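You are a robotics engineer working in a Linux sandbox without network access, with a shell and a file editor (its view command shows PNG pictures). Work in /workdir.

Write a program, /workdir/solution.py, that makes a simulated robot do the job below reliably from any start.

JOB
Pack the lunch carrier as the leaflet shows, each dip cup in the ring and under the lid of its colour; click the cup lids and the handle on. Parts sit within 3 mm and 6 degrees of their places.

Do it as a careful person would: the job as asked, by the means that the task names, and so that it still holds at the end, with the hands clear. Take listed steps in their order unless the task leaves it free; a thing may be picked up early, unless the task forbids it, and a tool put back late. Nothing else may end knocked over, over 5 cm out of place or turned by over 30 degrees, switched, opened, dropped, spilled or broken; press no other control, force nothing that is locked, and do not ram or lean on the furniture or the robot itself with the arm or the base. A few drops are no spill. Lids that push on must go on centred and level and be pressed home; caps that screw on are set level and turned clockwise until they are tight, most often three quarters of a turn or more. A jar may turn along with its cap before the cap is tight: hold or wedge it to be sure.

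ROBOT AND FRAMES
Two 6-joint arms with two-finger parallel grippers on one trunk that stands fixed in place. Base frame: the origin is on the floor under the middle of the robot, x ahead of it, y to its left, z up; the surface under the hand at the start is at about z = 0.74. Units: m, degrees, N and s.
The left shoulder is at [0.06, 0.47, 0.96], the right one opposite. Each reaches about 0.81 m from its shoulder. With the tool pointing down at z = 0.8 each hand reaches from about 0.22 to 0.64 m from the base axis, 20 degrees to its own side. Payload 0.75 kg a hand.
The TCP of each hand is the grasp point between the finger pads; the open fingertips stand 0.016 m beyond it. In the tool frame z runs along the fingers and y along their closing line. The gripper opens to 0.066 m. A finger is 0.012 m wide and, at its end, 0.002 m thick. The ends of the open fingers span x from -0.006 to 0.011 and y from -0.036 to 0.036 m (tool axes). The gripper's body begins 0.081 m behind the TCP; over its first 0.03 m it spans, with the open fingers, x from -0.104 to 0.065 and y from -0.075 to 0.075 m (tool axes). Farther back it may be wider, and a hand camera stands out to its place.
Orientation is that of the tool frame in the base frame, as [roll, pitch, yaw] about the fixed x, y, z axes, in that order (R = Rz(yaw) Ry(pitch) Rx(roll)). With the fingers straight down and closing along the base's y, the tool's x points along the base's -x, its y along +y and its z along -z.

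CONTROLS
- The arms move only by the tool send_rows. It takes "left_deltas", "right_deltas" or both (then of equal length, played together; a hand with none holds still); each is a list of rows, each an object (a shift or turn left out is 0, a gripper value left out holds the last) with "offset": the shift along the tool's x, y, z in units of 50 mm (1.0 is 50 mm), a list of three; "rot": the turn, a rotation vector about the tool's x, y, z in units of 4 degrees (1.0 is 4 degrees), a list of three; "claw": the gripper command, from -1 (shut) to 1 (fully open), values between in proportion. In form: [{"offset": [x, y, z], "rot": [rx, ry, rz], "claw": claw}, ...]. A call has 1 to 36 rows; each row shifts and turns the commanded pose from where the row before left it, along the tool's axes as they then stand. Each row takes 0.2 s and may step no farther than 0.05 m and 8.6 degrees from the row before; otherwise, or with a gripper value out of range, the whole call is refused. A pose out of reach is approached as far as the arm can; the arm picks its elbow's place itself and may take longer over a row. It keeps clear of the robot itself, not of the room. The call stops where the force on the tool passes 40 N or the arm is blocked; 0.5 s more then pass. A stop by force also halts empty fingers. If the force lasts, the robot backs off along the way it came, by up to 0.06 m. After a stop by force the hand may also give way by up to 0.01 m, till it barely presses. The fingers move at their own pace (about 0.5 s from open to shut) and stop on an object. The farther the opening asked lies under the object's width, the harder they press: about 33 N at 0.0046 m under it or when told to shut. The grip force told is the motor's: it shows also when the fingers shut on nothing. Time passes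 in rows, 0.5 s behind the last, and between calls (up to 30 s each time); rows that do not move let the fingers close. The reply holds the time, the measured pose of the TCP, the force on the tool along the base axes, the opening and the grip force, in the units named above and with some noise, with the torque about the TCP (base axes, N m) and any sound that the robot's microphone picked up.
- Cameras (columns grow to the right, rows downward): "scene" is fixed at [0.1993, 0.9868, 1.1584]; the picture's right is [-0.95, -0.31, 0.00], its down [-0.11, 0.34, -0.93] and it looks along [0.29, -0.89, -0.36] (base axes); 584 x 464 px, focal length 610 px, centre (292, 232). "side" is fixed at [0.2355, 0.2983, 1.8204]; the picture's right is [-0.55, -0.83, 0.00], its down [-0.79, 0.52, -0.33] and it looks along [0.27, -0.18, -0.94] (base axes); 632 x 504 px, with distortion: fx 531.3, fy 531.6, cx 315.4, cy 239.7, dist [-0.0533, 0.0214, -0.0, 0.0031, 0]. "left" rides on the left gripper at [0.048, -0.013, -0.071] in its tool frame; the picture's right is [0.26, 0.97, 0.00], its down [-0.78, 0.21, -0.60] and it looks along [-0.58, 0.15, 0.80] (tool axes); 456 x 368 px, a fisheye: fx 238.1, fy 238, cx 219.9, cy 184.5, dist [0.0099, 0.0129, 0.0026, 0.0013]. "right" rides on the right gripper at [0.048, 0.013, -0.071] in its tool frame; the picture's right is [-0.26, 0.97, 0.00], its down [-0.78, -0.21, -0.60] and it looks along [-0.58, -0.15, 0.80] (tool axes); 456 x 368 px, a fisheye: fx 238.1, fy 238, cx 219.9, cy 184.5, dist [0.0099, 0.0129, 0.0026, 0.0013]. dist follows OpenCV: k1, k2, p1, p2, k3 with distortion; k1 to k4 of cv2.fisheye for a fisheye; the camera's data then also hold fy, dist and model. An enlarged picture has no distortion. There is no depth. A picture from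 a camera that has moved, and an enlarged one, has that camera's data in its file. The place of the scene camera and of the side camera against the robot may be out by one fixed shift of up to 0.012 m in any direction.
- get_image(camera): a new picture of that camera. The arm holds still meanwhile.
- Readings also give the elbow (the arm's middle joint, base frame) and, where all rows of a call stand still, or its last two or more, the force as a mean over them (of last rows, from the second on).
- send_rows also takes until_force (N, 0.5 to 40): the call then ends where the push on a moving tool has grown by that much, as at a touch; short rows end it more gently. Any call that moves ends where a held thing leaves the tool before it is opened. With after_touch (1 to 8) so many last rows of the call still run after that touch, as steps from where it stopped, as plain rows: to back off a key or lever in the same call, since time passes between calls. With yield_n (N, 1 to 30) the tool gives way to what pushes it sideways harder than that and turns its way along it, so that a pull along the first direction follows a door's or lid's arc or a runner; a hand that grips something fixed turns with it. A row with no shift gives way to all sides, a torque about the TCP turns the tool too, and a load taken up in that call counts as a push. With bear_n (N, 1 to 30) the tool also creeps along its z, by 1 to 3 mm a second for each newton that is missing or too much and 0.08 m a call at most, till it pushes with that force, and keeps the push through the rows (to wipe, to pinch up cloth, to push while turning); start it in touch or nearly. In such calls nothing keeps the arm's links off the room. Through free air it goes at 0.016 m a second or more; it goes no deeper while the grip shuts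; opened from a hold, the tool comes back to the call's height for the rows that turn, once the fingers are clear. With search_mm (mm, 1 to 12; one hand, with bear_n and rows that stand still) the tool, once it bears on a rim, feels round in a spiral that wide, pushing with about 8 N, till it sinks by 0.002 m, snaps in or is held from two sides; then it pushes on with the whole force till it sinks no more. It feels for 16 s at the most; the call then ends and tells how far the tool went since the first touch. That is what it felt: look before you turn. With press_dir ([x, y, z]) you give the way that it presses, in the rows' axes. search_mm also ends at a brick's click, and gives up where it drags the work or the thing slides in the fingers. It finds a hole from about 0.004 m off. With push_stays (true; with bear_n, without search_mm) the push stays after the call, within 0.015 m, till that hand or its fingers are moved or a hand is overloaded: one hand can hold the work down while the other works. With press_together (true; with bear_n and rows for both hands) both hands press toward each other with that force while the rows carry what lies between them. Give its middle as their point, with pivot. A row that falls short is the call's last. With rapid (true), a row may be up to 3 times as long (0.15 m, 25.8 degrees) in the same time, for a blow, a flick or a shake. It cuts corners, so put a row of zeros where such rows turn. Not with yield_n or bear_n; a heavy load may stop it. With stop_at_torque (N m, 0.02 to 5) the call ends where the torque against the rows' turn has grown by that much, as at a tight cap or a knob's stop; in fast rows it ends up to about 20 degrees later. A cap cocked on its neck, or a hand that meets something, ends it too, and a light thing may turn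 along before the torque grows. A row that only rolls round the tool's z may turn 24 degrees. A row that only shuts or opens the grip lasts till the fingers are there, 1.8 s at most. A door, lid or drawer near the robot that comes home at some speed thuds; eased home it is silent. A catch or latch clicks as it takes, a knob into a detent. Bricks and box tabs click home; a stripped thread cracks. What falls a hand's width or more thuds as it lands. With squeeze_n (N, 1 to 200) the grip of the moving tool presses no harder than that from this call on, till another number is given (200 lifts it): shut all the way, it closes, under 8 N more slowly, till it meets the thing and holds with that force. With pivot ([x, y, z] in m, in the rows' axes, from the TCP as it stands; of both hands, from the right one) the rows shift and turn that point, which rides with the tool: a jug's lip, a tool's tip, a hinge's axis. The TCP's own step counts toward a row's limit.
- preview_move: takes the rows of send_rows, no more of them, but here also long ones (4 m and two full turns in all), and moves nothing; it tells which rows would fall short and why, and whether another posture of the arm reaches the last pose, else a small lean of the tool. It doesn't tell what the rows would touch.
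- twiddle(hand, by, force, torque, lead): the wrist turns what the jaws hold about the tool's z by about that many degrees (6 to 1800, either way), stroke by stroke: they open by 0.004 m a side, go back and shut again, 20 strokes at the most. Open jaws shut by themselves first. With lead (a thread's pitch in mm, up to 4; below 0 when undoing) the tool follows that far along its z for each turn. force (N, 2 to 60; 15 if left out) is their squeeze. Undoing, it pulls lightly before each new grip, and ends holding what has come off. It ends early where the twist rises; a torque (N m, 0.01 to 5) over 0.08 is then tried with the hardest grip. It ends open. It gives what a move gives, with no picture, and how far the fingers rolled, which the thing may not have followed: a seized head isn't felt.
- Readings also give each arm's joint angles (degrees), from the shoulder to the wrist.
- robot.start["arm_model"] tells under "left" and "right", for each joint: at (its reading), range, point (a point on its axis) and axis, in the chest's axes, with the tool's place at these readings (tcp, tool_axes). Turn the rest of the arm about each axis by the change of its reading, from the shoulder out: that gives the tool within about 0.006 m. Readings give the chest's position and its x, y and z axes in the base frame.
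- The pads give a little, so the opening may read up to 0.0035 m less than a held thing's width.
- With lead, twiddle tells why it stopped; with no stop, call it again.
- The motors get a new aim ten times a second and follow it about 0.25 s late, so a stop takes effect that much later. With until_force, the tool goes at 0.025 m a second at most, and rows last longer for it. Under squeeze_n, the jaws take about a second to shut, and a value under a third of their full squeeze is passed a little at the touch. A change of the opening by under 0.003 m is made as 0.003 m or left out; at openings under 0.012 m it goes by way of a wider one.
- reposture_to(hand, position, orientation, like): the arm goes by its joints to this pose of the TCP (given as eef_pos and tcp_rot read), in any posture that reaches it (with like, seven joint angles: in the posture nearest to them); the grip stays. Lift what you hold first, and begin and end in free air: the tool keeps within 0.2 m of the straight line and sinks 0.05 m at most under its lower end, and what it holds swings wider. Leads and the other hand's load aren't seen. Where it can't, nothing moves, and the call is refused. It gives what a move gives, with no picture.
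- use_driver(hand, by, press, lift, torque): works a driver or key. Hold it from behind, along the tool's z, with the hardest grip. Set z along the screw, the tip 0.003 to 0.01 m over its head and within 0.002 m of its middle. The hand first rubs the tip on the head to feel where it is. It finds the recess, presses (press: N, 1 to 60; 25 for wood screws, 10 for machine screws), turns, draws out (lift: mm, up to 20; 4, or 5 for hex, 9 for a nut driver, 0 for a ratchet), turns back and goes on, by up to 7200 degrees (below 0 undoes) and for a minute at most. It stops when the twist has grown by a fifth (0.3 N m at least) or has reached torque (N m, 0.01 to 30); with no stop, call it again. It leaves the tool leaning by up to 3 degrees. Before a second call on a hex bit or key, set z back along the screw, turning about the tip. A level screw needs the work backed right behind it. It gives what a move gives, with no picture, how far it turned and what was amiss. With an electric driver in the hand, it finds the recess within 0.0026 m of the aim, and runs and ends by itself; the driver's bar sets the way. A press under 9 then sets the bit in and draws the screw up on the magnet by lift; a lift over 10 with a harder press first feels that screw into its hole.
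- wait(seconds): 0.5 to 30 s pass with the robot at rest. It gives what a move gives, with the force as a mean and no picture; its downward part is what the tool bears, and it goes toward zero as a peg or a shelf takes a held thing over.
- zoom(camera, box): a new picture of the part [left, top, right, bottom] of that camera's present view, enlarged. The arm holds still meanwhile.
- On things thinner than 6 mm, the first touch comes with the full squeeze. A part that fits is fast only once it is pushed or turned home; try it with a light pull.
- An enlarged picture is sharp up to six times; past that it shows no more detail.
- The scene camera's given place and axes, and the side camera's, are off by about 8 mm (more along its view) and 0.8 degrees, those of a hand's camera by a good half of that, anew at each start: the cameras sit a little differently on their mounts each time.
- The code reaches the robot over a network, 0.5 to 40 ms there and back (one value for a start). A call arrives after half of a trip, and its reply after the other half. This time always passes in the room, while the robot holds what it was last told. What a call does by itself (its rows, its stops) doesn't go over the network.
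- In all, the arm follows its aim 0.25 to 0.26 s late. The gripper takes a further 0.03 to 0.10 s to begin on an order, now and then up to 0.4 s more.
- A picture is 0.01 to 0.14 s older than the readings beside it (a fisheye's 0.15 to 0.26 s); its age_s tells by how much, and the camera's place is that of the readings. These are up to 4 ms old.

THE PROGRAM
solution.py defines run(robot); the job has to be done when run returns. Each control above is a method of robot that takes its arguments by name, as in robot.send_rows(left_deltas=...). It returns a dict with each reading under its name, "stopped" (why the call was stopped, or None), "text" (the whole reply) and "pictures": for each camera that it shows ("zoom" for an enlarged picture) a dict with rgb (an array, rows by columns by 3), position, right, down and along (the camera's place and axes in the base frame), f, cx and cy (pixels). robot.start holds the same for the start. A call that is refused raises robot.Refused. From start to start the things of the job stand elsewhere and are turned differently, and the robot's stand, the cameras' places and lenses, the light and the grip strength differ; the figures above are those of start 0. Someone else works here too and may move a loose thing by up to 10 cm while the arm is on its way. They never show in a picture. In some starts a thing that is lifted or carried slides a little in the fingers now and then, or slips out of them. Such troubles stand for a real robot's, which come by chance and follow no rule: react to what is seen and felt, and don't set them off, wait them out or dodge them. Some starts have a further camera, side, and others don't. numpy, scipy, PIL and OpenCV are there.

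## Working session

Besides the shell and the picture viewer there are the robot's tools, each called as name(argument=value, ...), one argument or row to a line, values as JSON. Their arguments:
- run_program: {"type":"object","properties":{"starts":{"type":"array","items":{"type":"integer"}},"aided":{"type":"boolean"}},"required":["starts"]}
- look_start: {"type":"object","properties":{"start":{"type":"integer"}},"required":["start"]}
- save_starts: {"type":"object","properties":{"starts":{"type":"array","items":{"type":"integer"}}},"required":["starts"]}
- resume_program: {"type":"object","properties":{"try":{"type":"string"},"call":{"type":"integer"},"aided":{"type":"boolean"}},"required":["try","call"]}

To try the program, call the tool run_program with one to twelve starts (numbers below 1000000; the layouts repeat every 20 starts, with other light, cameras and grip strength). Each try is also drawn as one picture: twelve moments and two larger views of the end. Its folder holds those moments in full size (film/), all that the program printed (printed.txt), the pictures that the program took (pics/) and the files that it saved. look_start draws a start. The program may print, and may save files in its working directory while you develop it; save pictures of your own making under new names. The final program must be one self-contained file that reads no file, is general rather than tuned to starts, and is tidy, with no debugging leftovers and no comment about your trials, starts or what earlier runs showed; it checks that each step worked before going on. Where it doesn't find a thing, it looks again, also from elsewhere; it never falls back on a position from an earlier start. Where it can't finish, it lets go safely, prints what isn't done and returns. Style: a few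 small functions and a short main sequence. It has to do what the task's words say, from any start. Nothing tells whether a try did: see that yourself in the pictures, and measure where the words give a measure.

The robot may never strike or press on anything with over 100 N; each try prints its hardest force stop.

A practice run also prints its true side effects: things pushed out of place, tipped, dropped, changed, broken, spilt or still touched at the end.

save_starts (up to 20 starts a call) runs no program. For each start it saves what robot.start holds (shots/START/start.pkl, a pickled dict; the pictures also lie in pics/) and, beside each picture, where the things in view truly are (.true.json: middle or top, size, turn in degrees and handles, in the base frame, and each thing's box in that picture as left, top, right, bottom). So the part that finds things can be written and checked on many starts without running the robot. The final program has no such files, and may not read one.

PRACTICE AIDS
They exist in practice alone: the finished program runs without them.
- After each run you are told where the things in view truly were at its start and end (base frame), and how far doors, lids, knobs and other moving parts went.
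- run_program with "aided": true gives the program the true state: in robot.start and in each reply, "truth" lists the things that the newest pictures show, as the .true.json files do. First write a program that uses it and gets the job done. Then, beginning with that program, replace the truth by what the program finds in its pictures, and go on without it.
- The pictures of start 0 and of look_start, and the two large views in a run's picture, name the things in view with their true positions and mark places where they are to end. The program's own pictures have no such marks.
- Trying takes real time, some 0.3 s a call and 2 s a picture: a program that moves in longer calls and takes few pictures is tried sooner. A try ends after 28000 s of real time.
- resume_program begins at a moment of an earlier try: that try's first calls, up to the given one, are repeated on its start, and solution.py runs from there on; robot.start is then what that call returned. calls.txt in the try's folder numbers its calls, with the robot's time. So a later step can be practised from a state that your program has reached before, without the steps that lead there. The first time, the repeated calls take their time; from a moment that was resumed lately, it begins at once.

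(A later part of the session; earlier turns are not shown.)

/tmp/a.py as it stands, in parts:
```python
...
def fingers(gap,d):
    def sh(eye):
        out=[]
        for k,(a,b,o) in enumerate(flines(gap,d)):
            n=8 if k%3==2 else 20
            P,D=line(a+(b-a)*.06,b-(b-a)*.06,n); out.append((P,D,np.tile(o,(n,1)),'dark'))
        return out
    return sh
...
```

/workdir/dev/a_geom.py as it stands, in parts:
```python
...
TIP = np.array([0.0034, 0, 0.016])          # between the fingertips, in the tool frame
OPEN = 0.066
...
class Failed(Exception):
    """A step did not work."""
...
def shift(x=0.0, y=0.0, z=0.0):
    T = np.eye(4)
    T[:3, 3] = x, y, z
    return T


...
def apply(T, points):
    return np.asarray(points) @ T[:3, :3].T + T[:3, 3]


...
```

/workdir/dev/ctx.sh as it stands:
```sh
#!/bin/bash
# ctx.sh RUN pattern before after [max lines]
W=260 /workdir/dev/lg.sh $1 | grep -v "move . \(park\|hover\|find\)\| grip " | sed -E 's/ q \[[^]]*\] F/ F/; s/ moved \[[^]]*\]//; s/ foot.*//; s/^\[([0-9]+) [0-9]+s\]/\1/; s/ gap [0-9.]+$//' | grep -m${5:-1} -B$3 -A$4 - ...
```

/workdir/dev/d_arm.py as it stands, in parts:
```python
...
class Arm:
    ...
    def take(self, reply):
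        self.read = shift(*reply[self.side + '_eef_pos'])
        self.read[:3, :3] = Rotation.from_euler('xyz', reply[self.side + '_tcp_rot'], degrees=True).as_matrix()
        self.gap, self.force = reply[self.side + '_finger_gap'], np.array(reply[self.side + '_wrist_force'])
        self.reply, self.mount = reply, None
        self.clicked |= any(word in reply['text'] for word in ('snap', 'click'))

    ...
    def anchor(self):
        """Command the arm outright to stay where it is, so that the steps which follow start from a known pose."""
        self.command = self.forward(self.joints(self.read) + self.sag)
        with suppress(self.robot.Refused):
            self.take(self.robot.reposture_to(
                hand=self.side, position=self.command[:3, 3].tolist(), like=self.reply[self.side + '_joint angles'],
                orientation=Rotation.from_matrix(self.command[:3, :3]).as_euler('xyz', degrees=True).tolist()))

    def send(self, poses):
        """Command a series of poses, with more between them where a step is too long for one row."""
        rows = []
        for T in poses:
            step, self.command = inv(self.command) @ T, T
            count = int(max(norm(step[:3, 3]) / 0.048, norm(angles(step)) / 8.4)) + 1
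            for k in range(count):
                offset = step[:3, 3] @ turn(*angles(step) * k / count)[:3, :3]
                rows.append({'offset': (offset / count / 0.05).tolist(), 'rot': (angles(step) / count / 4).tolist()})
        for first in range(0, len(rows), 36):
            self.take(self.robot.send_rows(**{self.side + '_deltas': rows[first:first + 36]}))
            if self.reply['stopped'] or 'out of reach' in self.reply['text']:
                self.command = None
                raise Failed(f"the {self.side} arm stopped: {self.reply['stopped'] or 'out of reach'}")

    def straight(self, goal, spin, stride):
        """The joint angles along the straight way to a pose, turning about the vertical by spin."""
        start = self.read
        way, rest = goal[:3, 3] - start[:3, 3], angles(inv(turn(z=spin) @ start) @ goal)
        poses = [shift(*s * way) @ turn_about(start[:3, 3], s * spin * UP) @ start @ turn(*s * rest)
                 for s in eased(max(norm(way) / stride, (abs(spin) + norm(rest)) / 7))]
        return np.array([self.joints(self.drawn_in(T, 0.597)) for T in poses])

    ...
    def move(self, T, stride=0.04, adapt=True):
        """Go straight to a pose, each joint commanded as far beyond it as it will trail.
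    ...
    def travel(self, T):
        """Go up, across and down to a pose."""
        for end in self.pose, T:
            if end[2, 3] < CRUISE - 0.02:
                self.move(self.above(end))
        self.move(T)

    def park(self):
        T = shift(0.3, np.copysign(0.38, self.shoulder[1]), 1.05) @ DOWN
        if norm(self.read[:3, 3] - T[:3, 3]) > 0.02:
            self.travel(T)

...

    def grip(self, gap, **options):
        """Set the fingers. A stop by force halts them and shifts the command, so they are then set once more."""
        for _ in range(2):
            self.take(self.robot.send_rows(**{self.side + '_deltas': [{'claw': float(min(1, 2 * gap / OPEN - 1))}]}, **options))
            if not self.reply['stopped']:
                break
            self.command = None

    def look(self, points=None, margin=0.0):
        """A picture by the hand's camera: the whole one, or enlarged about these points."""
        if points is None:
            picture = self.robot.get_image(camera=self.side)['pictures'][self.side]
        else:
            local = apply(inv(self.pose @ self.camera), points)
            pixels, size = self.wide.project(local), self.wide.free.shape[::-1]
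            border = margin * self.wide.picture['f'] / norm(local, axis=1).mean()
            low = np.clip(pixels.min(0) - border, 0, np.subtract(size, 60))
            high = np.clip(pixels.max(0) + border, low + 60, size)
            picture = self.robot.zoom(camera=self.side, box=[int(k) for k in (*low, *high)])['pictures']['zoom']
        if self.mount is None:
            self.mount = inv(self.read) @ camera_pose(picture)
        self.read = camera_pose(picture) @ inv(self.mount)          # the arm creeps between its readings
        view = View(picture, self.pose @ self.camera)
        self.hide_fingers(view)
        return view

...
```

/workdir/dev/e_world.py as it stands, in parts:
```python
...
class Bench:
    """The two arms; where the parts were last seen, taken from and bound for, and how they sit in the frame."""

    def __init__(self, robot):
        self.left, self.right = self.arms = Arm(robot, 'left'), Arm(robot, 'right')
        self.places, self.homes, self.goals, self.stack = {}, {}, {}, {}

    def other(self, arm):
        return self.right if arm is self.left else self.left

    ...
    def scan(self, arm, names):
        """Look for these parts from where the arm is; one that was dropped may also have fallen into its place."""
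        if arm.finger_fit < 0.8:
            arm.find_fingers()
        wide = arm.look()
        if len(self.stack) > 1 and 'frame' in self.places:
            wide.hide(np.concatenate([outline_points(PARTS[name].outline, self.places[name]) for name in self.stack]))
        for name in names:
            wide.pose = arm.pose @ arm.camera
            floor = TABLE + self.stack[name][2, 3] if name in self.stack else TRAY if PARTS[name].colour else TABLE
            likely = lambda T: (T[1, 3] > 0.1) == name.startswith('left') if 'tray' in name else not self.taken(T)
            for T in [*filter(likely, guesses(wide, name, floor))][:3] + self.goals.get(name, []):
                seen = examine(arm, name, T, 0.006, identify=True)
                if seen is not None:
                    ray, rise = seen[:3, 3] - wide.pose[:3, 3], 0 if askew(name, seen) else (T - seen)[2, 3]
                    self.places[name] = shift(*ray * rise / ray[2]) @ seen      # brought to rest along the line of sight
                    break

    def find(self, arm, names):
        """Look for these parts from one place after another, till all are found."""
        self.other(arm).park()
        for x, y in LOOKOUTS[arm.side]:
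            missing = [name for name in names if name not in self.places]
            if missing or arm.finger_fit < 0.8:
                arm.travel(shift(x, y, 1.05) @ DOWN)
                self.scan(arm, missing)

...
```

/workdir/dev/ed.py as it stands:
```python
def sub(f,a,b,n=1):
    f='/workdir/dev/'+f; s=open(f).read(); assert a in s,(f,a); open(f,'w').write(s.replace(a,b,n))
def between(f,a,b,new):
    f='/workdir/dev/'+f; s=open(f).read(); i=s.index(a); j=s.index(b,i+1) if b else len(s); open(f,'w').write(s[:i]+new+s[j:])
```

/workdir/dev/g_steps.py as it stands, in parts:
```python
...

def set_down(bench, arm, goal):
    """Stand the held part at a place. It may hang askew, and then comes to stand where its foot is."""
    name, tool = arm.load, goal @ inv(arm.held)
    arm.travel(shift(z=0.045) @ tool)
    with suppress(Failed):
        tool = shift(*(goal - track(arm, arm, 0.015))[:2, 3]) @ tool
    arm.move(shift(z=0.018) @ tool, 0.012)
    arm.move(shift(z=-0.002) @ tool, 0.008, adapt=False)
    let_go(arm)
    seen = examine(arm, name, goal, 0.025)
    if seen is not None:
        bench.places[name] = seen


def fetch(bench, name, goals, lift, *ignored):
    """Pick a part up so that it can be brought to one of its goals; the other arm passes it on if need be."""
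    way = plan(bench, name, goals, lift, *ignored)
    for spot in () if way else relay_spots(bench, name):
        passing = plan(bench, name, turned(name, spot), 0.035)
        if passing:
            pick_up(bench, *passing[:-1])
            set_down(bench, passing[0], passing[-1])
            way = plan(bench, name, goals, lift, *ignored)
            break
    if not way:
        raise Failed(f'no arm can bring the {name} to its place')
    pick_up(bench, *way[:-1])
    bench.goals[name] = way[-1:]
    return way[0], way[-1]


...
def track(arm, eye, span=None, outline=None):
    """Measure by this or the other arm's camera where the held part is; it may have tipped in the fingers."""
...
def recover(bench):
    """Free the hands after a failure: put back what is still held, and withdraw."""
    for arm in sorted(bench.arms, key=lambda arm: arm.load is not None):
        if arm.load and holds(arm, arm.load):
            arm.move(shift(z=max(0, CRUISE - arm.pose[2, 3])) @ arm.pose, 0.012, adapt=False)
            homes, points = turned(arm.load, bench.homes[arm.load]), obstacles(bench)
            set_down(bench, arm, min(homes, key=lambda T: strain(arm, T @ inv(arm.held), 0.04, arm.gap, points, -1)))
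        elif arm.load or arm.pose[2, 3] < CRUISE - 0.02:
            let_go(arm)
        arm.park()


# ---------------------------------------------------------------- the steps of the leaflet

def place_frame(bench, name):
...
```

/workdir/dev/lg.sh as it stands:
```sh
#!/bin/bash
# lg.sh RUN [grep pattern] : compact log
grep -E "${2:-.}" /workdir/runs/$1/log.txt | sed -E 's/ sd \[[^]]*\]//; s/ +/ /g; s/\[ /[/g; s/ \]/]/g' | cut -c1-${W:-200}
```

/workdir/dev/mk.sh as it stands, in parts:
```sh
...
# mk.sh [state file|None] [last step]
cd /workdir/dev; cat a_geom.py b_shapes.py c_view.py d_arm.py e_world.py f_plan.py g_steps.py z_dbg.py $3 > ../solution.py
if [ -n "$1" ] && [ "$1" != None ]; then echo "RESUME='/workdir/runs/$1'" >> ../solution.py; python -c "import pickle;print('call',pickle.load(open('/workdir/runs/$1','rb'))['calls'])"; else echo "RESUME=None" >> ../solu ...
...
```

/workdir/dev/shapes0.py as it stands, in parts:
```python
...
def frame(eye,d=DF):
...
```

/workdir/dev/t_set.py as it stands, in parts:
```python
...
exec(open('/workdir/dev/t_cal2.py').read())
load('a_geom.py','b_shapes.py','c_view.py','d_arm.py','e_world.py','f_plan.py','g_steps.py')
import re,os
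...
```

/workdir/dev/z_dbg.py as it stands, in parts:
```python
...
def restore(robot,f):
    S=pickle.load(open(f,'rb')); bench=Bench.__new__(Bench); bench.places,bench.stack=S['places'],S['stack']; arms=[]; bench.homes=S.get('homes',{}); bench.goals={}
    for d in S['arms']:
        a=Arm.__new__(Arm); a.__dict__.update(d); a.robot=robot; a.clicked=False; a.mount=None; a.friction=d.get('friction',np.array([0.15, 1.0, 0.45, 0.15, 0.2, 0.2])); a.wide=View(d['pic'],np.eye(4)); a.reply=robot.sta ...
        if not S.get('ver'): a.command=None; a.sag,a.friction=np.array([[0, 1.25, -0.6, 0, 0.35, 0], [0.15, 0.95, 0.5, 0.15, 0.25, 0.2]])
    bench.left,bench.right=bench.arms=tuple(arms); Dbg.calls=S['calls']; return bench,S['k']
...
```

View /tmp/m.png

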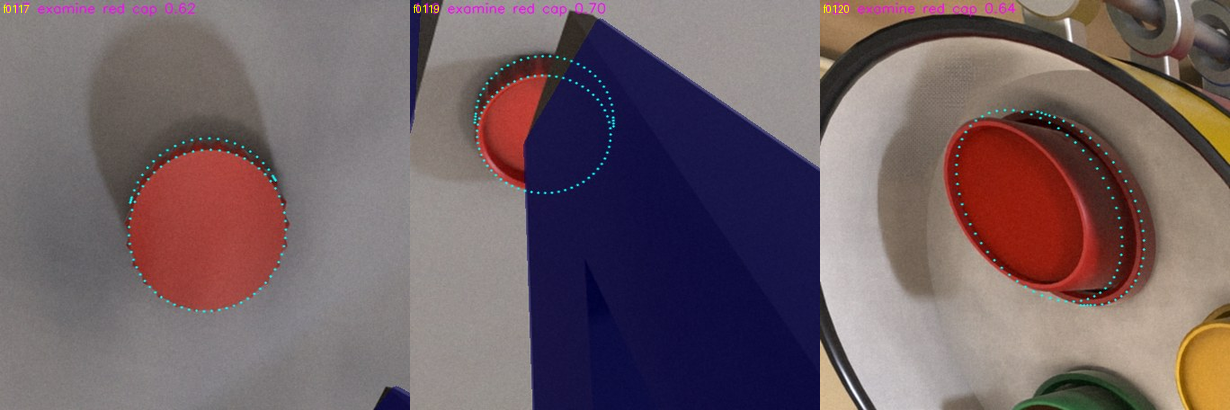

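```bash
cd /workdir/dev; python - <<'E'
from ed import *
sub('e_world.py','''where the parts were last seen, taken from and bound for, and how they sit in the frame."""''','''where the parts were last seen, where they were taken from, and how they sit in the frame."""''')
sub('e_world.py',"self.places, self.homes, self.goals, self.stack = {}, {}, {}, {}","self.places, self.homes, self.stack = {}, {}, {}")
sub('e_world.py',"[:3] + self.goals.get(name, []):","[:3]:")
sub('e_world.py','''"""Look for these parts from where the arm is; one that was dropped may also have fallen into its place."""''','''"""Look for these parts from where the arm is."""''')
sub('g_steps.py',"    bench.goals[name] = way[-1:]\n","")
sub('z_dbg.py',"; bench.goals={}","")
sub('e_world.py',"""        self.other(arm).park()
        for x, y""","""        self.other(arm).park()
        arm.grip(OPEN)
        for x, y""")
between('d_arm.py',"        for first in range(0, len(rows), 36):","    def straight",'''        for first in range(0, len(rows), 36):
            if not self.play(rows[first:first + 36]):
                raise Failed(f"the {self.side} arm stopped: {self.reply['stopped'] or 'out of reach'}")

''')
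sub('d_arm.py',"    def send(self, poses):",'''    def play(self, rows, **options):
        """Send rows, and tell whether they ran to their end. If not, the commanded pose is no longer known."""
        self.take(self.robot.send_rows(**{self.side + '_deltas': rows}, **options))
        if self.reply['stopped'] or 'out of reach' in self.reply['text']:
            self.command = None
            return False
        return True

    def send(self, poses):''')
between('d_arm.py',"    def grip(self","    def look(",'''    def grip(self, gap, **options):
        """Set the fingers. A stop by force halts them, so they are then set once more."""
        rows = [{'claw': float(min(1, 2 * gap / OPEN - 1))}]
        if not self.play(rows, **options):
            self.play(rows, **options)

''')
sub('g_steps.py',"""        arm.park()


# ---""","""        arm.park()
        arm.anchor()


# ---""")
between('g_steps.py',"def set_down(","    arm.move(shift(z=0.018)",'''def set_down(bench, arm, goal):
    """Stand the held part at a place. It may have slid or hang askew, and then comes to stand where its foot is."""
    name, tool = arm.load, goal @ inv(arm.held)
    arm.travel(shift(z=0.045) @ tool)
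    with suppress(Failed):
        aside = (goal - track(arm, arm, 0.015))[:2, 3]
        tool = shift(*aside, apply(goal @ inv(arm.held) - tool, TIP)[2]) @ tool
''')
E
grep -n "out of reach" ../runs/040_start44/*.txt | head -3; grep -n -A12 "^137\b" ../runs/040_start44/calls.txt | head -5 | cut -c1-300; ./ctx.sh 040_start46 "handle was not" 22 12 1
```

```text
../runs/040_start44/log.txt:1078:[957 1530s] PRINT Trouble: the right arm stopped: stopped in row 9 (right hand): the arm was blocked; the commanded pose is now the measured one. ['    self.send(poses + [poses[-1]])', '    try: _s(self,*a,**k)', '    raise Failed(f"the {self.side} arm stopped: {self.reply[\'stopped\'] or \'out of reach\'}")']
../runs/040_start44/log.txt:1083:[960 1534s] PRINT Trouble: the right arm stopped: stopped in row 8 (right hand): the arm was blocked; the commanded pose is now the measured one. ['    self.send(poses + [poses[-1]])', '    try: _s(self,*a,**k)', '    raise Failed(f"the {self.side} arm stopped: {self.reply[\'stopped\'] or \'out of reach\'}")']
../runs/040_start44/log.txt:1088:[963 1538s] PRINT Trouble: the right arm stopped: stopped in row 9 (right hand): the arm was blocked; the commanded pose is now the measured one. ['    self.send(poses + [poses[-1]])', '    try: _s(self,*a,**k)', '    raise Failed(f"the {self.side} arm stopped: {self.reply[\'stopped\'] or \'out of reach\'}")']
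137:137 229.7 s send_rows
138-138 231.7 s send_rows
139-139 231.7 s zoom
140-140 233.1 s send_rows
141-141 234.5 s send_rows
539 move r lower_on to [290.1 -12.7 975.4] miss [-0.8 0.2 -5.3] 0.4deg F [9.2 21.7 3.4]
541 move l watch to [211.1 157.2 1020.] miss [0.9 -3.1 4.3] 0.4deg F [-4.6 9.9 -4.1]
542 move l watch to [211.1 157.2 955.3] miss [0.6 -1.2 -0.3] 0.7deg F [0.2 -1.5 6.]
543 fit#155 track<watch lid q 0.68 [275.9 -10.7 937.4] yaw -27.2 lean [1. 0.4] | true [281. -3. 948.] yaw 122.0 tilt 1
544 fit#156 see_past<watch frame q 0.62 [285.8 -12.5 745.6] yaw -179.6 lean [0. -0.2] | true [292. -6. 824.] yaw 0.0 tilt 0
545 fit#157 track<watch lid q 0.69 [275.8 -10.6 938.8] yaw -26.5 lean [1.1 0.5] | true [281. -3. 948.] yaw 122.0 tilt 1
546 move r descend to [299.8 -15.7 951.9] miss [0.6 -0.3 3.4] 0.3deg F [8.3 15.8 2.5]
547 fit#158 track<descend lid q 0.67 [286.9 -12.3 923.1] yaw -29.5 lean [-0.3 -0.1] | true [293. -5. 933.] yaw 119.0 tilt 1
547 MISS lid h 33 [0.5 0.4 2.3] [0.2 0.2 0.1]
548 move r descend to [299.7 -16. 934.] miss [0.5 0.8 1.] 0.2deg F [2.9 3.3 3.7]
549 fit#159 track<descend lid q 0.63 [287. -12.3 902.6] yaw -29.8 lean [0.1 -0.] | true [292. -5. 912.] yaw 118.0 tilt 0
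549 MISS lid h 14 [0.6 0.5 0.8] [-0.1 -0.1 -0.2]
550 move r lower_on to [299.5 -15.3 923.2] miss [0. -0.4 0.9] 0.2deg F [2. 4.2 4.]
552 fit#160 track<lower_on lid q 0.61 [286.4 -13.5 887.9] yaw -28.9 lean [0.4 0.4] | true [292. -7. 898.] yaw 119.0 tilt 0
554 move r let_go to [299.4 -16.7 970.1] miss [0.2 0.9 -0.8] 0.1deg F [-2.1 -4.3 -7.2]
555 fit#161 confirm<confirm lid q 0.64 [286.2 -13.1 887.8] yaw -29.6 lean [0.2 0.1] | true [292. -7. 897.] yaw 119.0 tilt 0
555 CONFIRM lid [0.3 -0.6 0.] [-0.1 -0.2 -0.] proud 0.3
557 STEP 12 fit_handle ['handle'] cpu 113
570 fit#162 examine<scan handle q 0.21 [787.8 772. 742.5] yaw 0.9 lean [0.5 2.2] | true [380. -389. 775.] yaw 1.0 tilt 0
573 fit#163 examine<scan handle q 0.20 [748.4 769.4 739.] yaw 5.7 lean [0.8 -3.7] | true [380. -389. 775.] yaw 1.0 tilt 0
589 fit#164 examine<scan handle q 0.58 [383.3 -340.3 809.] yaw -1.9 lean [-56.9 2.2] | true [380. -389. 775.] yaw 1.0 tilt 0
590 fit#165 examine<scan handle q 0.49 [377.2 -439.2 823.5] yaw 166.7 lean [52.6 -8.2] | true [380. -389. 775.] yaw 1.0 tilt 0
590 PRINT Trouble: the handle was not found. [' t=time.process_time(); w=_p(bench,name,goals,*a); Dbg.cur=name', ' starts = turned(name, bench.locate(
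602 fit#166 examine<scan handle q 0.20 [749.2 791.7 738.8] yaw 94.2 lean [0.1 1.] | true [380. -389. 775.] yaw 1.0 tilt 0
610 fit#167 examine<scan handle q 0.30 [387. -393.3 748.7] yaw 3.3 lean [-57.1 -3.4] | true [380. -389. 775.] yaw 1.0 tilt 0
611 fit#168 examine<scan handle q 0.29 [390.2 -491.6 752.1] yaw -179.2 lean [57.3 0.8] | true [380. -389. 775.] yaw 1.0 tilt 0
622 fit#169 examine<scan handle q 0.66 [382.8 -397.4 747.2] yaw 0.1 lean [0.2 -0.9] | true [380. -389. 775.] yaw 1.0 tilt 0
622 plan handle 8.9s right start [384.2 -400.9 744.] yaw 0.1 lean [0.2 -0.9] axis [0.0, 0.0, -1.0] goal [286.2 -12.4 898.7] yaw -179.6 lean [0. -0.] c
626 fit#170 examine<pick_up handle q 0.67 [377.9 -391.3 743.9] yaw 0.9 lean [0.4 -0.1] | true [380. -389. 775.] yaw 1.0 tilt 0
627 move r pick_up to [381.5 -390.5 855.9] miss [2.5 -0.9 -1.9] 0.4deg F [3.6 -0.1 4.8]
629 fit#171 pick_up<fetch handle q 0.65 [378.3 -391.3 745.] yaw 0.9 lean [0.5 -0.3] | true [380. -389. 775.] yaw 1.0 tilt 0
630 move r pick_up to [382.2 -390.5 832.] miss [-0.6 0.6 0.2] 0.2deg F [2.5 0.2 4.7]
631 move r pick_up to [382. -390.7 807.] miss [-0.4 1. 0.1] 0.2deg F [3.4 0.6 5.]
633 move r pick_up to [381.6 -389.7 847.] miss [4.2 1.3 2.4] 0.4deg F [-1.8 -0.6 -8.4]
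634 move r lower_on to [385.8 -388.4 1020.] miss [0.4 -0.5 3.6] 0.5deg F [-0.1 -0.5 -7.9]
```

```bash
cd /workdir/dev; ./ctx.sh 040_start46 "cap does not" 20 0 1; ./ctx.sh 040_start47 "cap does not" 17 0 1;  ./ctx.sh 040_start42 "tin does not" 15 0 1; ./ctx.sh 040_start41 "tin is not" 3 6 1
```

```text
377 move l centre_on to [254.1 -27.7 959.3] miss [-1.6 1.9 -3.6] 0.8deg F [2.7 -3.4 5.4]
378 fit#112 track<centre_on red cap q 0.72 [254.6 -24.6 936.6] yaw -151.6 lean [-0.7 -0.6] | true [259. -19. 934.] yaw 148.0 tilt 1
379 fit#113 see_past<centre_on red cup q 0.65 [258.8 -29.4 866.6] yaw -151.0 lean [-0.3 0.1] | true [264. -23. 858.] yaw 25.0 tilt 0
380 move l descend to [256.6 -30.5 934.8] miss [0.1 -0.8 -0.1] 0.4deg F [2.1 -2.9 4.9]
381 fit#114 track<descend red cap q 0.71 [259. -30.3 915.6] yaw -151.4 lean [-0. 0.] | true [263. -24. 913.] yaw 148.0 tilt 0
381 MISS red cap h 49 [0.3 0.8 -0.] [-0. 0. -0.4]
382 fit#115 see_past<centre_on red cup q 0.81 [258.5 -30.3 869.7] yaw -151.0 lean [-0.1 0.1] | true [264. -23. 858.] yaw 25.0 tilt 0
383 move l descend to [256.2 -31.3 898.8] miss [1.5 -0.1 -0.5] 0.3deg F [1.7 -3.6 4.9]
384 fit#116 track<descend red cap q 0.65 [260.1 -30.4 879.2] yaw -151.3 lean [-0. 0.2] | true [263. -24. 877.] yaw 148.0 tilt 0
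384 MISS red cap h 10 [-1.4 0.9 -0.5] [0.1 0.2 -0.3]
385 move l steer to [257.7 -31.4 912.3] miss [-0.3 -0.5 -0.8] 0.6deg F [-1. 2.6 -7.3]
386 move l descend to [256.1 -31.3 898.8] miss [-0.3 -0.3 -0.2] 0.5deg F [2.1 -4.7 6.9]
387 fit#117 track<descend red cap q 0.65 [257.8 -30.8 879.1] yaw -151.5 lean [-0.3 0.4] | true [261. -24. 877.] yaw 148.0 tilt 2
387 MISS red cap h 10 [0.8 0.2 -0.6] [-0. 0.5 -0.4]
388 move l centre_on to [256.6 -31. 892.2] miss [0.2 -0.9 3.1] 0.4deg F [3.5 -6.9 10.3]
390 fit#118 track<centre_on red cap q 0.62 [260.2 -30.9 874.2] yaw -151.0 lean [0.5 -0.4] | true [263. -24. 871.] yaw 148.0 tilt 0
391 move l centre_on to [256.6 -31. 889.2] miss [1.3 -0.4 3.1] 0.5deg F [-3.1 5.4 8.2]
393 fit#119 track<centre_on red cap q 0.64 [257.9 -31.1 873.7] yaw -151.3 lean [0.2 -0.2] | true [261. -24. 871.] yaw 148.0 tilt 0
394 move l centre_on to [256.6 -31. 887.2] miss [-0.4 -0.8 4.] 0.6deg F [1.3 -1. 11.6]
396 fit#120 track<centre_on red cap q 0.62 [258.6 -31.6 873.6] yaw -151.1 lean [0.5 -0.4] | true [261. -25. 871.] yaw 148.0 tilt 0
396 PRINT Trouble: the red cap does not slip into place. [' arm, goal = centre_on(bench, name, filled_ring_outline, cup_top_outline, CAP_SEAT)', ' set
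370 fit#110 track<descend red cap q 0.64 [325.5 54.8 912.5] yaw -150.6 lean [-0. 0.3] | true [329. 62. 919.] yaw -108.0 tilt 0
370 MISS red cap h 49 [-0.9 0.2 0.6] [0.1 0.2 0.1]
371 fit#111 see_past<centre_on red cup q 0.80 [324.3 53.8 864.] yaw -150.7 lean [-0. 0.] | true [328. 62. 858.] yaw -153.0 tilt 0
372 move l descend to [321.4 52.5 891.1] miss [0.8 0.8 -0.] 0.4deg F [1. -2.2 4.]
373 fit#112 track<descend red cap q 0.64 [325.2 54.8 874.1] yaw -150.4 lean [-0.2 0.2] | true [329. 62. 881.] yaw -108.0 tilt 0
373 MISS red cap h 10 [-1.3 -0.4 0.2] [-0.1 0.3 0.3]
374 move l steer to [322.2 53.3 905.1] miss [-0.6 0. -3.9] 0.5deg F [1.3 -0.9 -5.9]
375 move l descend to [321.3 52.4 891.] miss [0.4 0.1 0.3] 0.1deg F [0.8 -1.9 4.8]
376 fit#113 track<descend red cap q 0.66 [324.7 53.9 874.4] yaw -150.7 lean [-0.1 0.1] | true [328. 61. 881.] yaw -108.0 tilt 0
376 MISS red cap h 10 [-0.4 0.1 0.4] [-0. 0.2 0.]
377 move l centre_on to [321.3 52.4 883.9] miss [0.5 -0. 2.1] 0.2deg F [1.6 -2.7 9.7]
379 fit#114 track<centre_on red cap q 0.55 [323.8 53.4 865.1] yaw -150.8 lean [0.4 -0.1] | true [327. 60. 872.] yaw -107.0 tilt 4
379 fit#115 track<centre_on red cap q 0.70 [324.7 54.5 866.6] yaw -145.4 lean [6.6 -4.6] | true [327. 60. 872.] yaw -107.0 tilt 4
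380 move l centre_on to [321.3 52.4 880.9] miss [-0.4 -0.4 1.4] 0.3deg F [-1.8 2.8 4.5]
382 fit#116 track<centre_on red cap q 0.66 [325.7 54.1 866.9] yaw -145.0 lean [6.6 -4.3] | true [328. 60. 872.] yaw -107.0 tilt 4
383 move l centre_on to [321.3 52.4 878.9] miss [0.3 -1.1 3.4] 0.3deg F [-4.2 3.4 9.1]
385 fit#117 track<centre_on red cap q 0.64 [326. 53.8 866.2] yaw -145.5 lean [6.8 -4.4] | true [328. 60. 871.] yaw -107.0 tilt 1
385 PRINT Trouble: the red cap does not slip into place. [' arm, goal = centre_on(bench, name, filled_ring_outline, cup_top_outline, CAP_SEAT)', ' set
245 fit#69 track<descend yellow tin q 0.65 [408.1 130.7 879.3] yaw -176.6 lean [-0.3 -0.2] | true [409. 130. 905.] yaw 2.0 tilt 0
245 MISS yellow tin h 44 [0.9 -1.6 -0.4] [-0.3 -0.1 0.6]
246 move l steer to [392.9 53.4 940.7] miss [-1.9 0.6 -0.3] 0.5deg F [0.8 -0.4 -9.7]
247 move l descend to [392.9 52.3 927.4] miss [-0.1 0.9 -0.] 0.5deg F [1.2 -2.1 2.9]
248 fit#70 track<descend yellow tin q 0.66 [409.3 130.4 879.8] yaw -177.0 lean [0.3 0.5] | true [409. 129. 905.] yaw 2.0 tilt 1
248 MISS yellow tin h 44 [-0.3 -1.2 0.2] [0.3 0.4 0.2]
249 move l descend to [392.7 51.8 913.] miss [0.9 1.2 2.1] 0.7deg F [0.4 -0.8 5.]
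250 fit#71 track<descend yellow tin q 0.64 [411.3 130.4 867.2] yaw -176.8 lean [0.1 2.2] | true [410. 130. 893.] yaw 2.0 tilt 2
250 MISS yellow tin h 30 [-2.3 -1.2 1.5] [0.2 2.1 0.4]
251 move l lower_on to [392.6 51.7 887.4] miss [0.1 2.2 -0.1] 0.4deg F [-3.9 5.8 3.4]
253 fit#72 track<lower_on yellow tin q 0.68 [411.9 128. 838.9] yaw -176.4 lean [0.2 3.2] | true [410. 129. 864.] yaw 3.0 tilt 3
254 move l lower_on to [392.6 51.7 884.4] miss [1. 0.6 2.] 0.4deg F [-3.8 8.1 6.1]
256 fit#73 track<lower_on yellow tin q 0.68 [413.1 127.4 838.8] yaw -176.8 lean [-0. 3.1] | true [411. 128. 865.] yaw 2.0 tilt 3
257 move l lower_on to [392.6 51.7 882.4] miss [1.2 -0.2 3.5] 0.7deg F [-2.7 4.2 8.]
259 fit#74 track<lower_on yellow tin q 0.68 [413.1 126.9 838.8] yaw -176.9 lean [0.1 3.2] | true [411. 128. 864.] yaw 2.0 tilt 3
259 PRINT Trouble: the yellow tin does not slip into place. [' step(bench, *arguments)', ' settle(arm, eye, goal, 0.005)', " raise Failed(f'the {arm.l
233 STEP 4 lower_on ['yellow tin'] cpu 83
233 plan yellow tin 0.4s right start [330.9 -105.8 744.] yaw 95.9 lean [0. 0.] axis [0.0, 0.0, -1.0] goal [300.3 71.4 838.6] yaw -176.9 lean [0. -0.] 
239 fit#66 examine<pick_up yellow tin q 0.16 [331.7 -89.4 750.2] yaw 97.9 lean [0.9 -0.5] | true [373. -140. 769.] yaw -85.0 tilt 0
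239 PRINT Trouble: the yellow tin is not where it was. [" arm, goal = fetch(bench, name, turned(name, bench.places['frame'] @ shift(z=SEATS[name])), m
241 move r let_go to [327.1 -121.1 970.6] miss [0.2 -0.1 -4.1] 0.6deg F [1.1 1.2 -6.2]
246 fit#67 examine<scan yellow tin q 0.75 [370.3 -139.4 745.9] yaw 95.6 lean [-0.5 -0.7] | true [373. -140. 769.] yaw -85.0 tilt 0
246 plan yellow tin 2.0s right start [373.3 -141.4 744.] yaw 95.5 lean [-0. -0.] axis [0.0, 0.0, -1.0] goal [300.3 71.4 838.6] yaw -176.9 lean [0. -0.
250 fit#68 examine<pick_up yellow tin q 0.77 [372. -139.4 744.] yaw 95.6 lean [-0.3 0.2] | true [373. -140. 769.] yaw -85.0 tilt 0
251 move r pick_up to [311.5 -121. 843.] miss [0.3 -2.7 0.6] 0.4deg F [1.8 0.6 4.9]
253 fit#69 pick_up<fetch yellow tin q 0.72 [372.2 -139.7 745.] yaw 95.6 lean [0. 0.1] | true [373. -140. 769.] yaw -85.0 tilt 0
```

```bash
cd /workdir/dev; wc -l *.py; cat a_geom.py b_shapes.py
```

```text
    82 a_geom.py
   169 b_shapes.py
    62 base0.py
   156 c_view.py
     7 chk.py
   220 d_arm.py
    23 e1.py
    35 e2.py
    21 e3.py
    45 e4.py
    10 e5.py
   197 e_world.py
     4 ed.py
   100 f_plan.py
    82 fit0.py
   349 g_steps.py
    16 lay.py
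     7 load.py
   493 p1_core.py
    84 shapes0.py
    15 t_bias.py
    23 t_cal.py
    14 t_cal2.py
    12 t_fr.py
    10 t_fr2.py
    21 t_hop.py
    16 t_loc2.py
    26 t_loc3.py
    22 t_log.py
     6 t_pl2.py
    21 t_pl3.py
    43 t_plan.py
    13 t_q.py
    11 t_res.py
    18 t_set.py
    22 t_stiff.py
    28 t_survey.py
    10 t_sway.py
     8 t_sway2.py
    43 t_watch.py
    11 t_z.py
    22 tl.py
    19 view0.py
    26 x_bench.py
    24 x_cap.py
    24 x_prev.py
     3 x_pull.py
    17 x_stair.py
    25 x_sync.py
   111 z_dbg.py
  2826 total
"""Pack the lunch carrier.

Every part is found by fitting its outline to the edges in the hand cameras' pictures. It is then
picked up, brought into line over its place while a camera watches both, lowered, and checked.
"""
from contextlib import suppress
from dataclasses import dataclass
from functools import partial
from itertools import product

import cv2
import numpy as np
from numpy.linalg import inv, norm
from scipy.spatial import cKDTree
from scipy.spatial.transform import Rotation

TABLE, TRAY = 0.74, 0.744                   # heights of the table top and of a tray's floor
POST, POST_TOP = 0.076, 0.168               # a post's distance from the frame's middle; its height
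BASE, TIN_HEIGHT, RIM = 0.006, 0.05, 0.0626
TIN_FLOOR, RING, RING_CIRCLE = 0.007, 0.0074, 0.0337
EAR, PITCH, BAR = 0.0334, 0.045, 0.0522    # heights: a tin's ears, a stacked tin, the handle's bar
SEATS = {'blue tin': 0.007, 'red tin': 0.052, 'yellow tin': 0.097, 'lid': 0.142, 'handle': 0.153}
CAP_SEAT = 0.021
TIP = np.array([0.0034, 0, 0.016])          # between the fingertips, in the tool frame
OPEN = 0.066
UP = np.array([0, 0, 1.0])
DOWN = np.diag([-1.0, 1, -1, 1])            # tool pointing down, closing along y


class Failed(Exception):
    """A step did not work."""


class Lost(Failed):
    """The carrier is not seen where it stood."""


# ---------------------------------------------------------------- geometry

def shift(x=0.0, y=0.0, z=0.0):
    T = np.eye(4)
    T[:3, 3] = x, y, z
    return T


def turn(x=0.0, y=0.0, z=0.0):
    """The pose turned by a rotation vector in degrees."""
    T = np.eye(4)
    T[:3, :3] = cv2.Rodrigues(np.radians([x, y, z]))[0]
    return T


def angles(T):
    """The rotation vector of a pose, in degrees."""
    return Rotation.from_matrix(T[:3, :3]).as_rotvec(degrees=True)


def turn_about(point, vector):
    return shift(*point) @ turn(*vector) @ shift(*-np.asarray(point))


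def apply(T, points):
    return np.asarray(points) @ T[:3, :3].T + T[:3, 3]


def unit(v):
    return v / (norm(v, axis=-1, keepdims=True) + 1e-12)


def heading(v):
    return np.degrees(np.arctan2(v[1], v[0]))


def wrap(angle, period=360):
    return (angle + period / 2) % period - period / 2


def lean(T):
    """The rotation vector, in degrees, that would stand a pose upright."""
    return np.degrees(np.cross(T[:3, 2], UP))


# ---------------------------------------------------------------- outlines
# An outline takes the eye's place in the part's frame and gives the edges seen from there, as
# pieces (points, directions along the edge, directions out of the part, kind of contrast).

def circle(radius, z, count, x=0.0):
    a = (np.arange(count) + 0.5) * 2 * np.pi / count
    out = np.c_[np.cos(a), np.sin(a), 0 * a]
    return out * radius + [x, 0, z], np.cross(UP, out), out


def segment(a, b, count, out):
    a, b = np.array(a, float), np.array(b, float)
    points = a + np.outer((np.arange(count) + 1) / (count + 1), b - a)
    return points, np.tile(unit(b - a), (count, 1)), np.tile(out, (count, 1))


def tube(points, along, radius, eye, kind):
    out = unit(np.cross(along, points - eye))
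    return [(points + s * radius * out, along, s * out, kind) for s in (-1, 1)]


def cylinder(a, b, radius, eye, kind, count, ends=(0, 1), inner=False):
    """A cylinder's silhouette; with inner, also the edge between its side and its visible end."""
    a, b = np.array(a, float), np.array(b, float)
    axis = unit(b - a)
    side = eye - a - (eye - a) @ axis * axis
    front, across, limb = unit(side), np.cross(axis, unit(side)), radius / max(radius, norm(side))
    pieces = []
    for s in (-1, 1) if limb < 0.8 else ():
        out = front * limb + s * across * np.sqrt(1 - limb ** 2)
        steps = max(2, int(count * norm(b - a) / (2 * np.pi * max(radius, 0.008))))
        pieces.append((*segment(a + radius * out, b + radius * out, steps, out), kind))
    ring = circle(1, 0, count)[0]
    out, facing = ring[:, :2] @ [front, across], ring[:, 0] > limb
    for middle, up in [((a, -axis), (b, axis))[i] for i in ends]:
        capped = (eye - middle) @ up > 0
        for seen, contrast in (facing != capped, kind), (facing & capped & inner, 'any'):
            pieces.append((middle + radius * out[seen], np.cross(axis, out[seen]), out[seen] + up, contrast))
    return pieces


def only(pieces, test):
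    masks = [test(piece[0]) for piece in pieces]
    return [(p[m], along[m], out[m], kind) for (p, along, out, kind), m in zip(pieces, masks)]


def clear_of(eye, radius, low, high, solid=True):
    """A test for points not hidden from the eye by an upright cylinder, or by its wall alone."""
    def test(points):
        ray = points[:, None] + unit(eye - points)[:, None] * np.linspace(0.001, 0.16, 80)[:, None]
        r = np.hypot(ray[..., 0], ray[..., 1])
        return ~((r < radius) & (solid | (r > radius - 0.005)) & (ray[..., 2] > low) & (ray[..., 2] < high)).any(1)
    return test


def placed(outline, T, eye):
    """An outline as seen in another frame, in which its part has the pose T."""
    R = T[:3, :3].T
    return [(apply(T, p), along @ R, out @ R, kind) for p, along, out, kind in outline(apply(inv(T), eye))]


def finger_edges(gap, side, back=0.03):
    """A finger's outer and inner edge, each from its tip to so far back."""
    tips = np.array([[0.0083, 0.0019, 0.016], [-0.0015, 0, 0.016]])
    slopes = np.array([[0.204, 0.436, -1], [-0.347, 0.097, -1]])
    return (np.stack([tips, tips + back * slopes], 1) + [0, gap / 2, 0]) * [1, side, 1]


def fingers_outline(eye):
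    pieces = []
    for s in -1, 1:
        outer, inner = finger_edges(OPEN, s)
        pieces += [(*segment(*outer, 20, (1, 0.3 * s, 0)), 'dark'), (*segment(*inner, 20, (-1, -s, 0)), 'dark'),
                   (*segment(outer[0] - [0, 0.0019 * s, 0], inner[0], 8, (0, -s, 1)), 'dark')]
    return pieces


def tray_outline(eye):
    corners = [(-0.17, -0.155), (0.17, -0.155), (0.17, 0.155), (-0.17, 0.155)]
    return [(*segment((*a, 0.013), (*b, 0.013), 24, (*np.add(a, b), 0)), 'pale')
            for a, b in zip(corners, corners[1:] + corners[:1])]


def posts_outline(eye):
    pieces = []
    for x in -POST, POST:
        pieces += cylinder((x, 0, BASE), (x, 0, POST_TOP - 0.002), 0.003, eye, 'any', 14, ends=())
        pieces.append((*circle(0.0015, POST_TOP, 8, x), 'any'))
    return pieces


def disc_outline(eye):
    return [(*circle(0.0655, BASE, 90), 'pale')]


def frame_outline(eye):
    pieces = only(disc_outline(eye), lambda p: abs(p[:, 1]) > 0.012)
    for s in -1, 1:
        corners = np.array([(0.066, -0.01, BASE), (0.085, -0.01, BASE), (0.085, 0.01, BASE), (0.066, 0.01, BASE)])
        corners[:, 0] *= s
        pieces += [(*segment(a, b, 6, np.cross(b - a, UP)), 'any') for a, b in zip(corners, corners[1:])]
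    return pieces + posts_outline(eye)


def rim_outline(eye):
    return tube(*circle(RIM, 0.0486, 100)[:2], 0.0015, eye, 'dark')


def ears_outline(eye):
    pieces = []
    for x in -POST, POST:
        pieces += cylinder((x, 0, EAR), (x, 0, 0.0424), 0.00925, eye, 'any', 24, inner=True)
        pieces.append((*circle(0.006, 0.0424, 16, x), 'any'))
    return pieces


def tin_outline(colour, eye):
    wall = cylinder((0, 0, 0.0045), (0, 0, 0.046), 0.0636, eye, colour, 60, ends=(0,))
    return rim_outline(eye) + only(ears_outline(eye), clear_of(eye, 0.064, 0, TIN_HEIGHT)) + wall


def ring_outline(colour, eye):
    points, along, out = circle(0.01796, 0.0064, 48)
    foot = only([(*circle(0.0206, 0, 48), colour)], lambda p: p @ eye > 0.0103 * norm(eye[:2]) + 0.0004)
    return [(*circle(0.0206, RING, 48), colour), (points, along, -out, colour)] + foot


def cup_outline(colour, eye):
    return cylinder((0, 0, 0.0008), (0, 0, 0.026), 0.01685, eye, colour, 60)


def cup_top_outline(colour, eye):
    return only(cup_outline(colour, eye), lambda p: p[:, 2] > 0.012) + only([(*circle(0.0165, 0.027, 60), 'any')], lambda p: p @ (eye * [1, 1, 0]) > 0)


def cap_outline(colour, eye):
    top = cylinder((0, 0, 0), (0, 0, 0.0105), 0.0188, eye, colour, 60, ends=(1,), inner=True)[-2:]
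    return top + cylinder((0, 0, 0.0003), (0, 0, 0.009), 0.0197, eye, colour, 60, ends=(0,))


def lid_outline(eye):
    return (cylinder((0, 0, 0.005), (0, 0, 0.0075), 0.064, eye, 'blue', 100)
            + cylinder((0, 0, 0.0215), (0, 0, 0.0294), 0.0119, eye, 'dark', 30))


def stack_outline(packed, eye):
    """The frame with these tins, and perhaps the lid, packed into it."""
    if not packed:
        return frame_outline(eye)
    top = SEATS[packed[:3][-1]] + PITCH
    pieces = only(posts_outline(eye), lambda p: (p[:, 2] > top) | ((top - p[:, 2]) % PITCH > 0.02))
    for name in packed[:-1]:
        pieces += placed(ears_outline, shift(z=SEATS[name]), eye)
    return only(pieces, clear_of(eye, 0.064, 0, top + 0.005)) + placed(PARTS[packed[-1]].outline, shift(z=SEATS[packed[-1]]), eye)


def handle_outline(eye):
    pieces = cylinder((-0.0361, 0, BAR), (0.0361, 0, BAR), 0.00894, eye, 'wood', 36)
    bend, radius = np.linspace(0, np.pi / 2, 7), 0.01585
    wire = np.r_[np.linspace((0.04, 0, BAR), (0.057, 0, BAR), 6),
                 np.c_[POST - radius * (1 - np.sin(bend)), 0 * bend, BAR - radius * (1 - np.cos(bend))],
                 np.linspace((POST, 0, 0.033), (POST, 0, 0.026), 3)]
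    for s in -1, 1:
        points = wire * [s, 1, 1]
        pieces += tube(points, unit(np.gradient(points, axis=0)), 0.003, eye, 'any')
        pieces += cylinder((s * POST, 0, 0), (s * POST, 0, 0.02135), 0.00894, eye, 'any', 24, inner=True)
    return pieces
```

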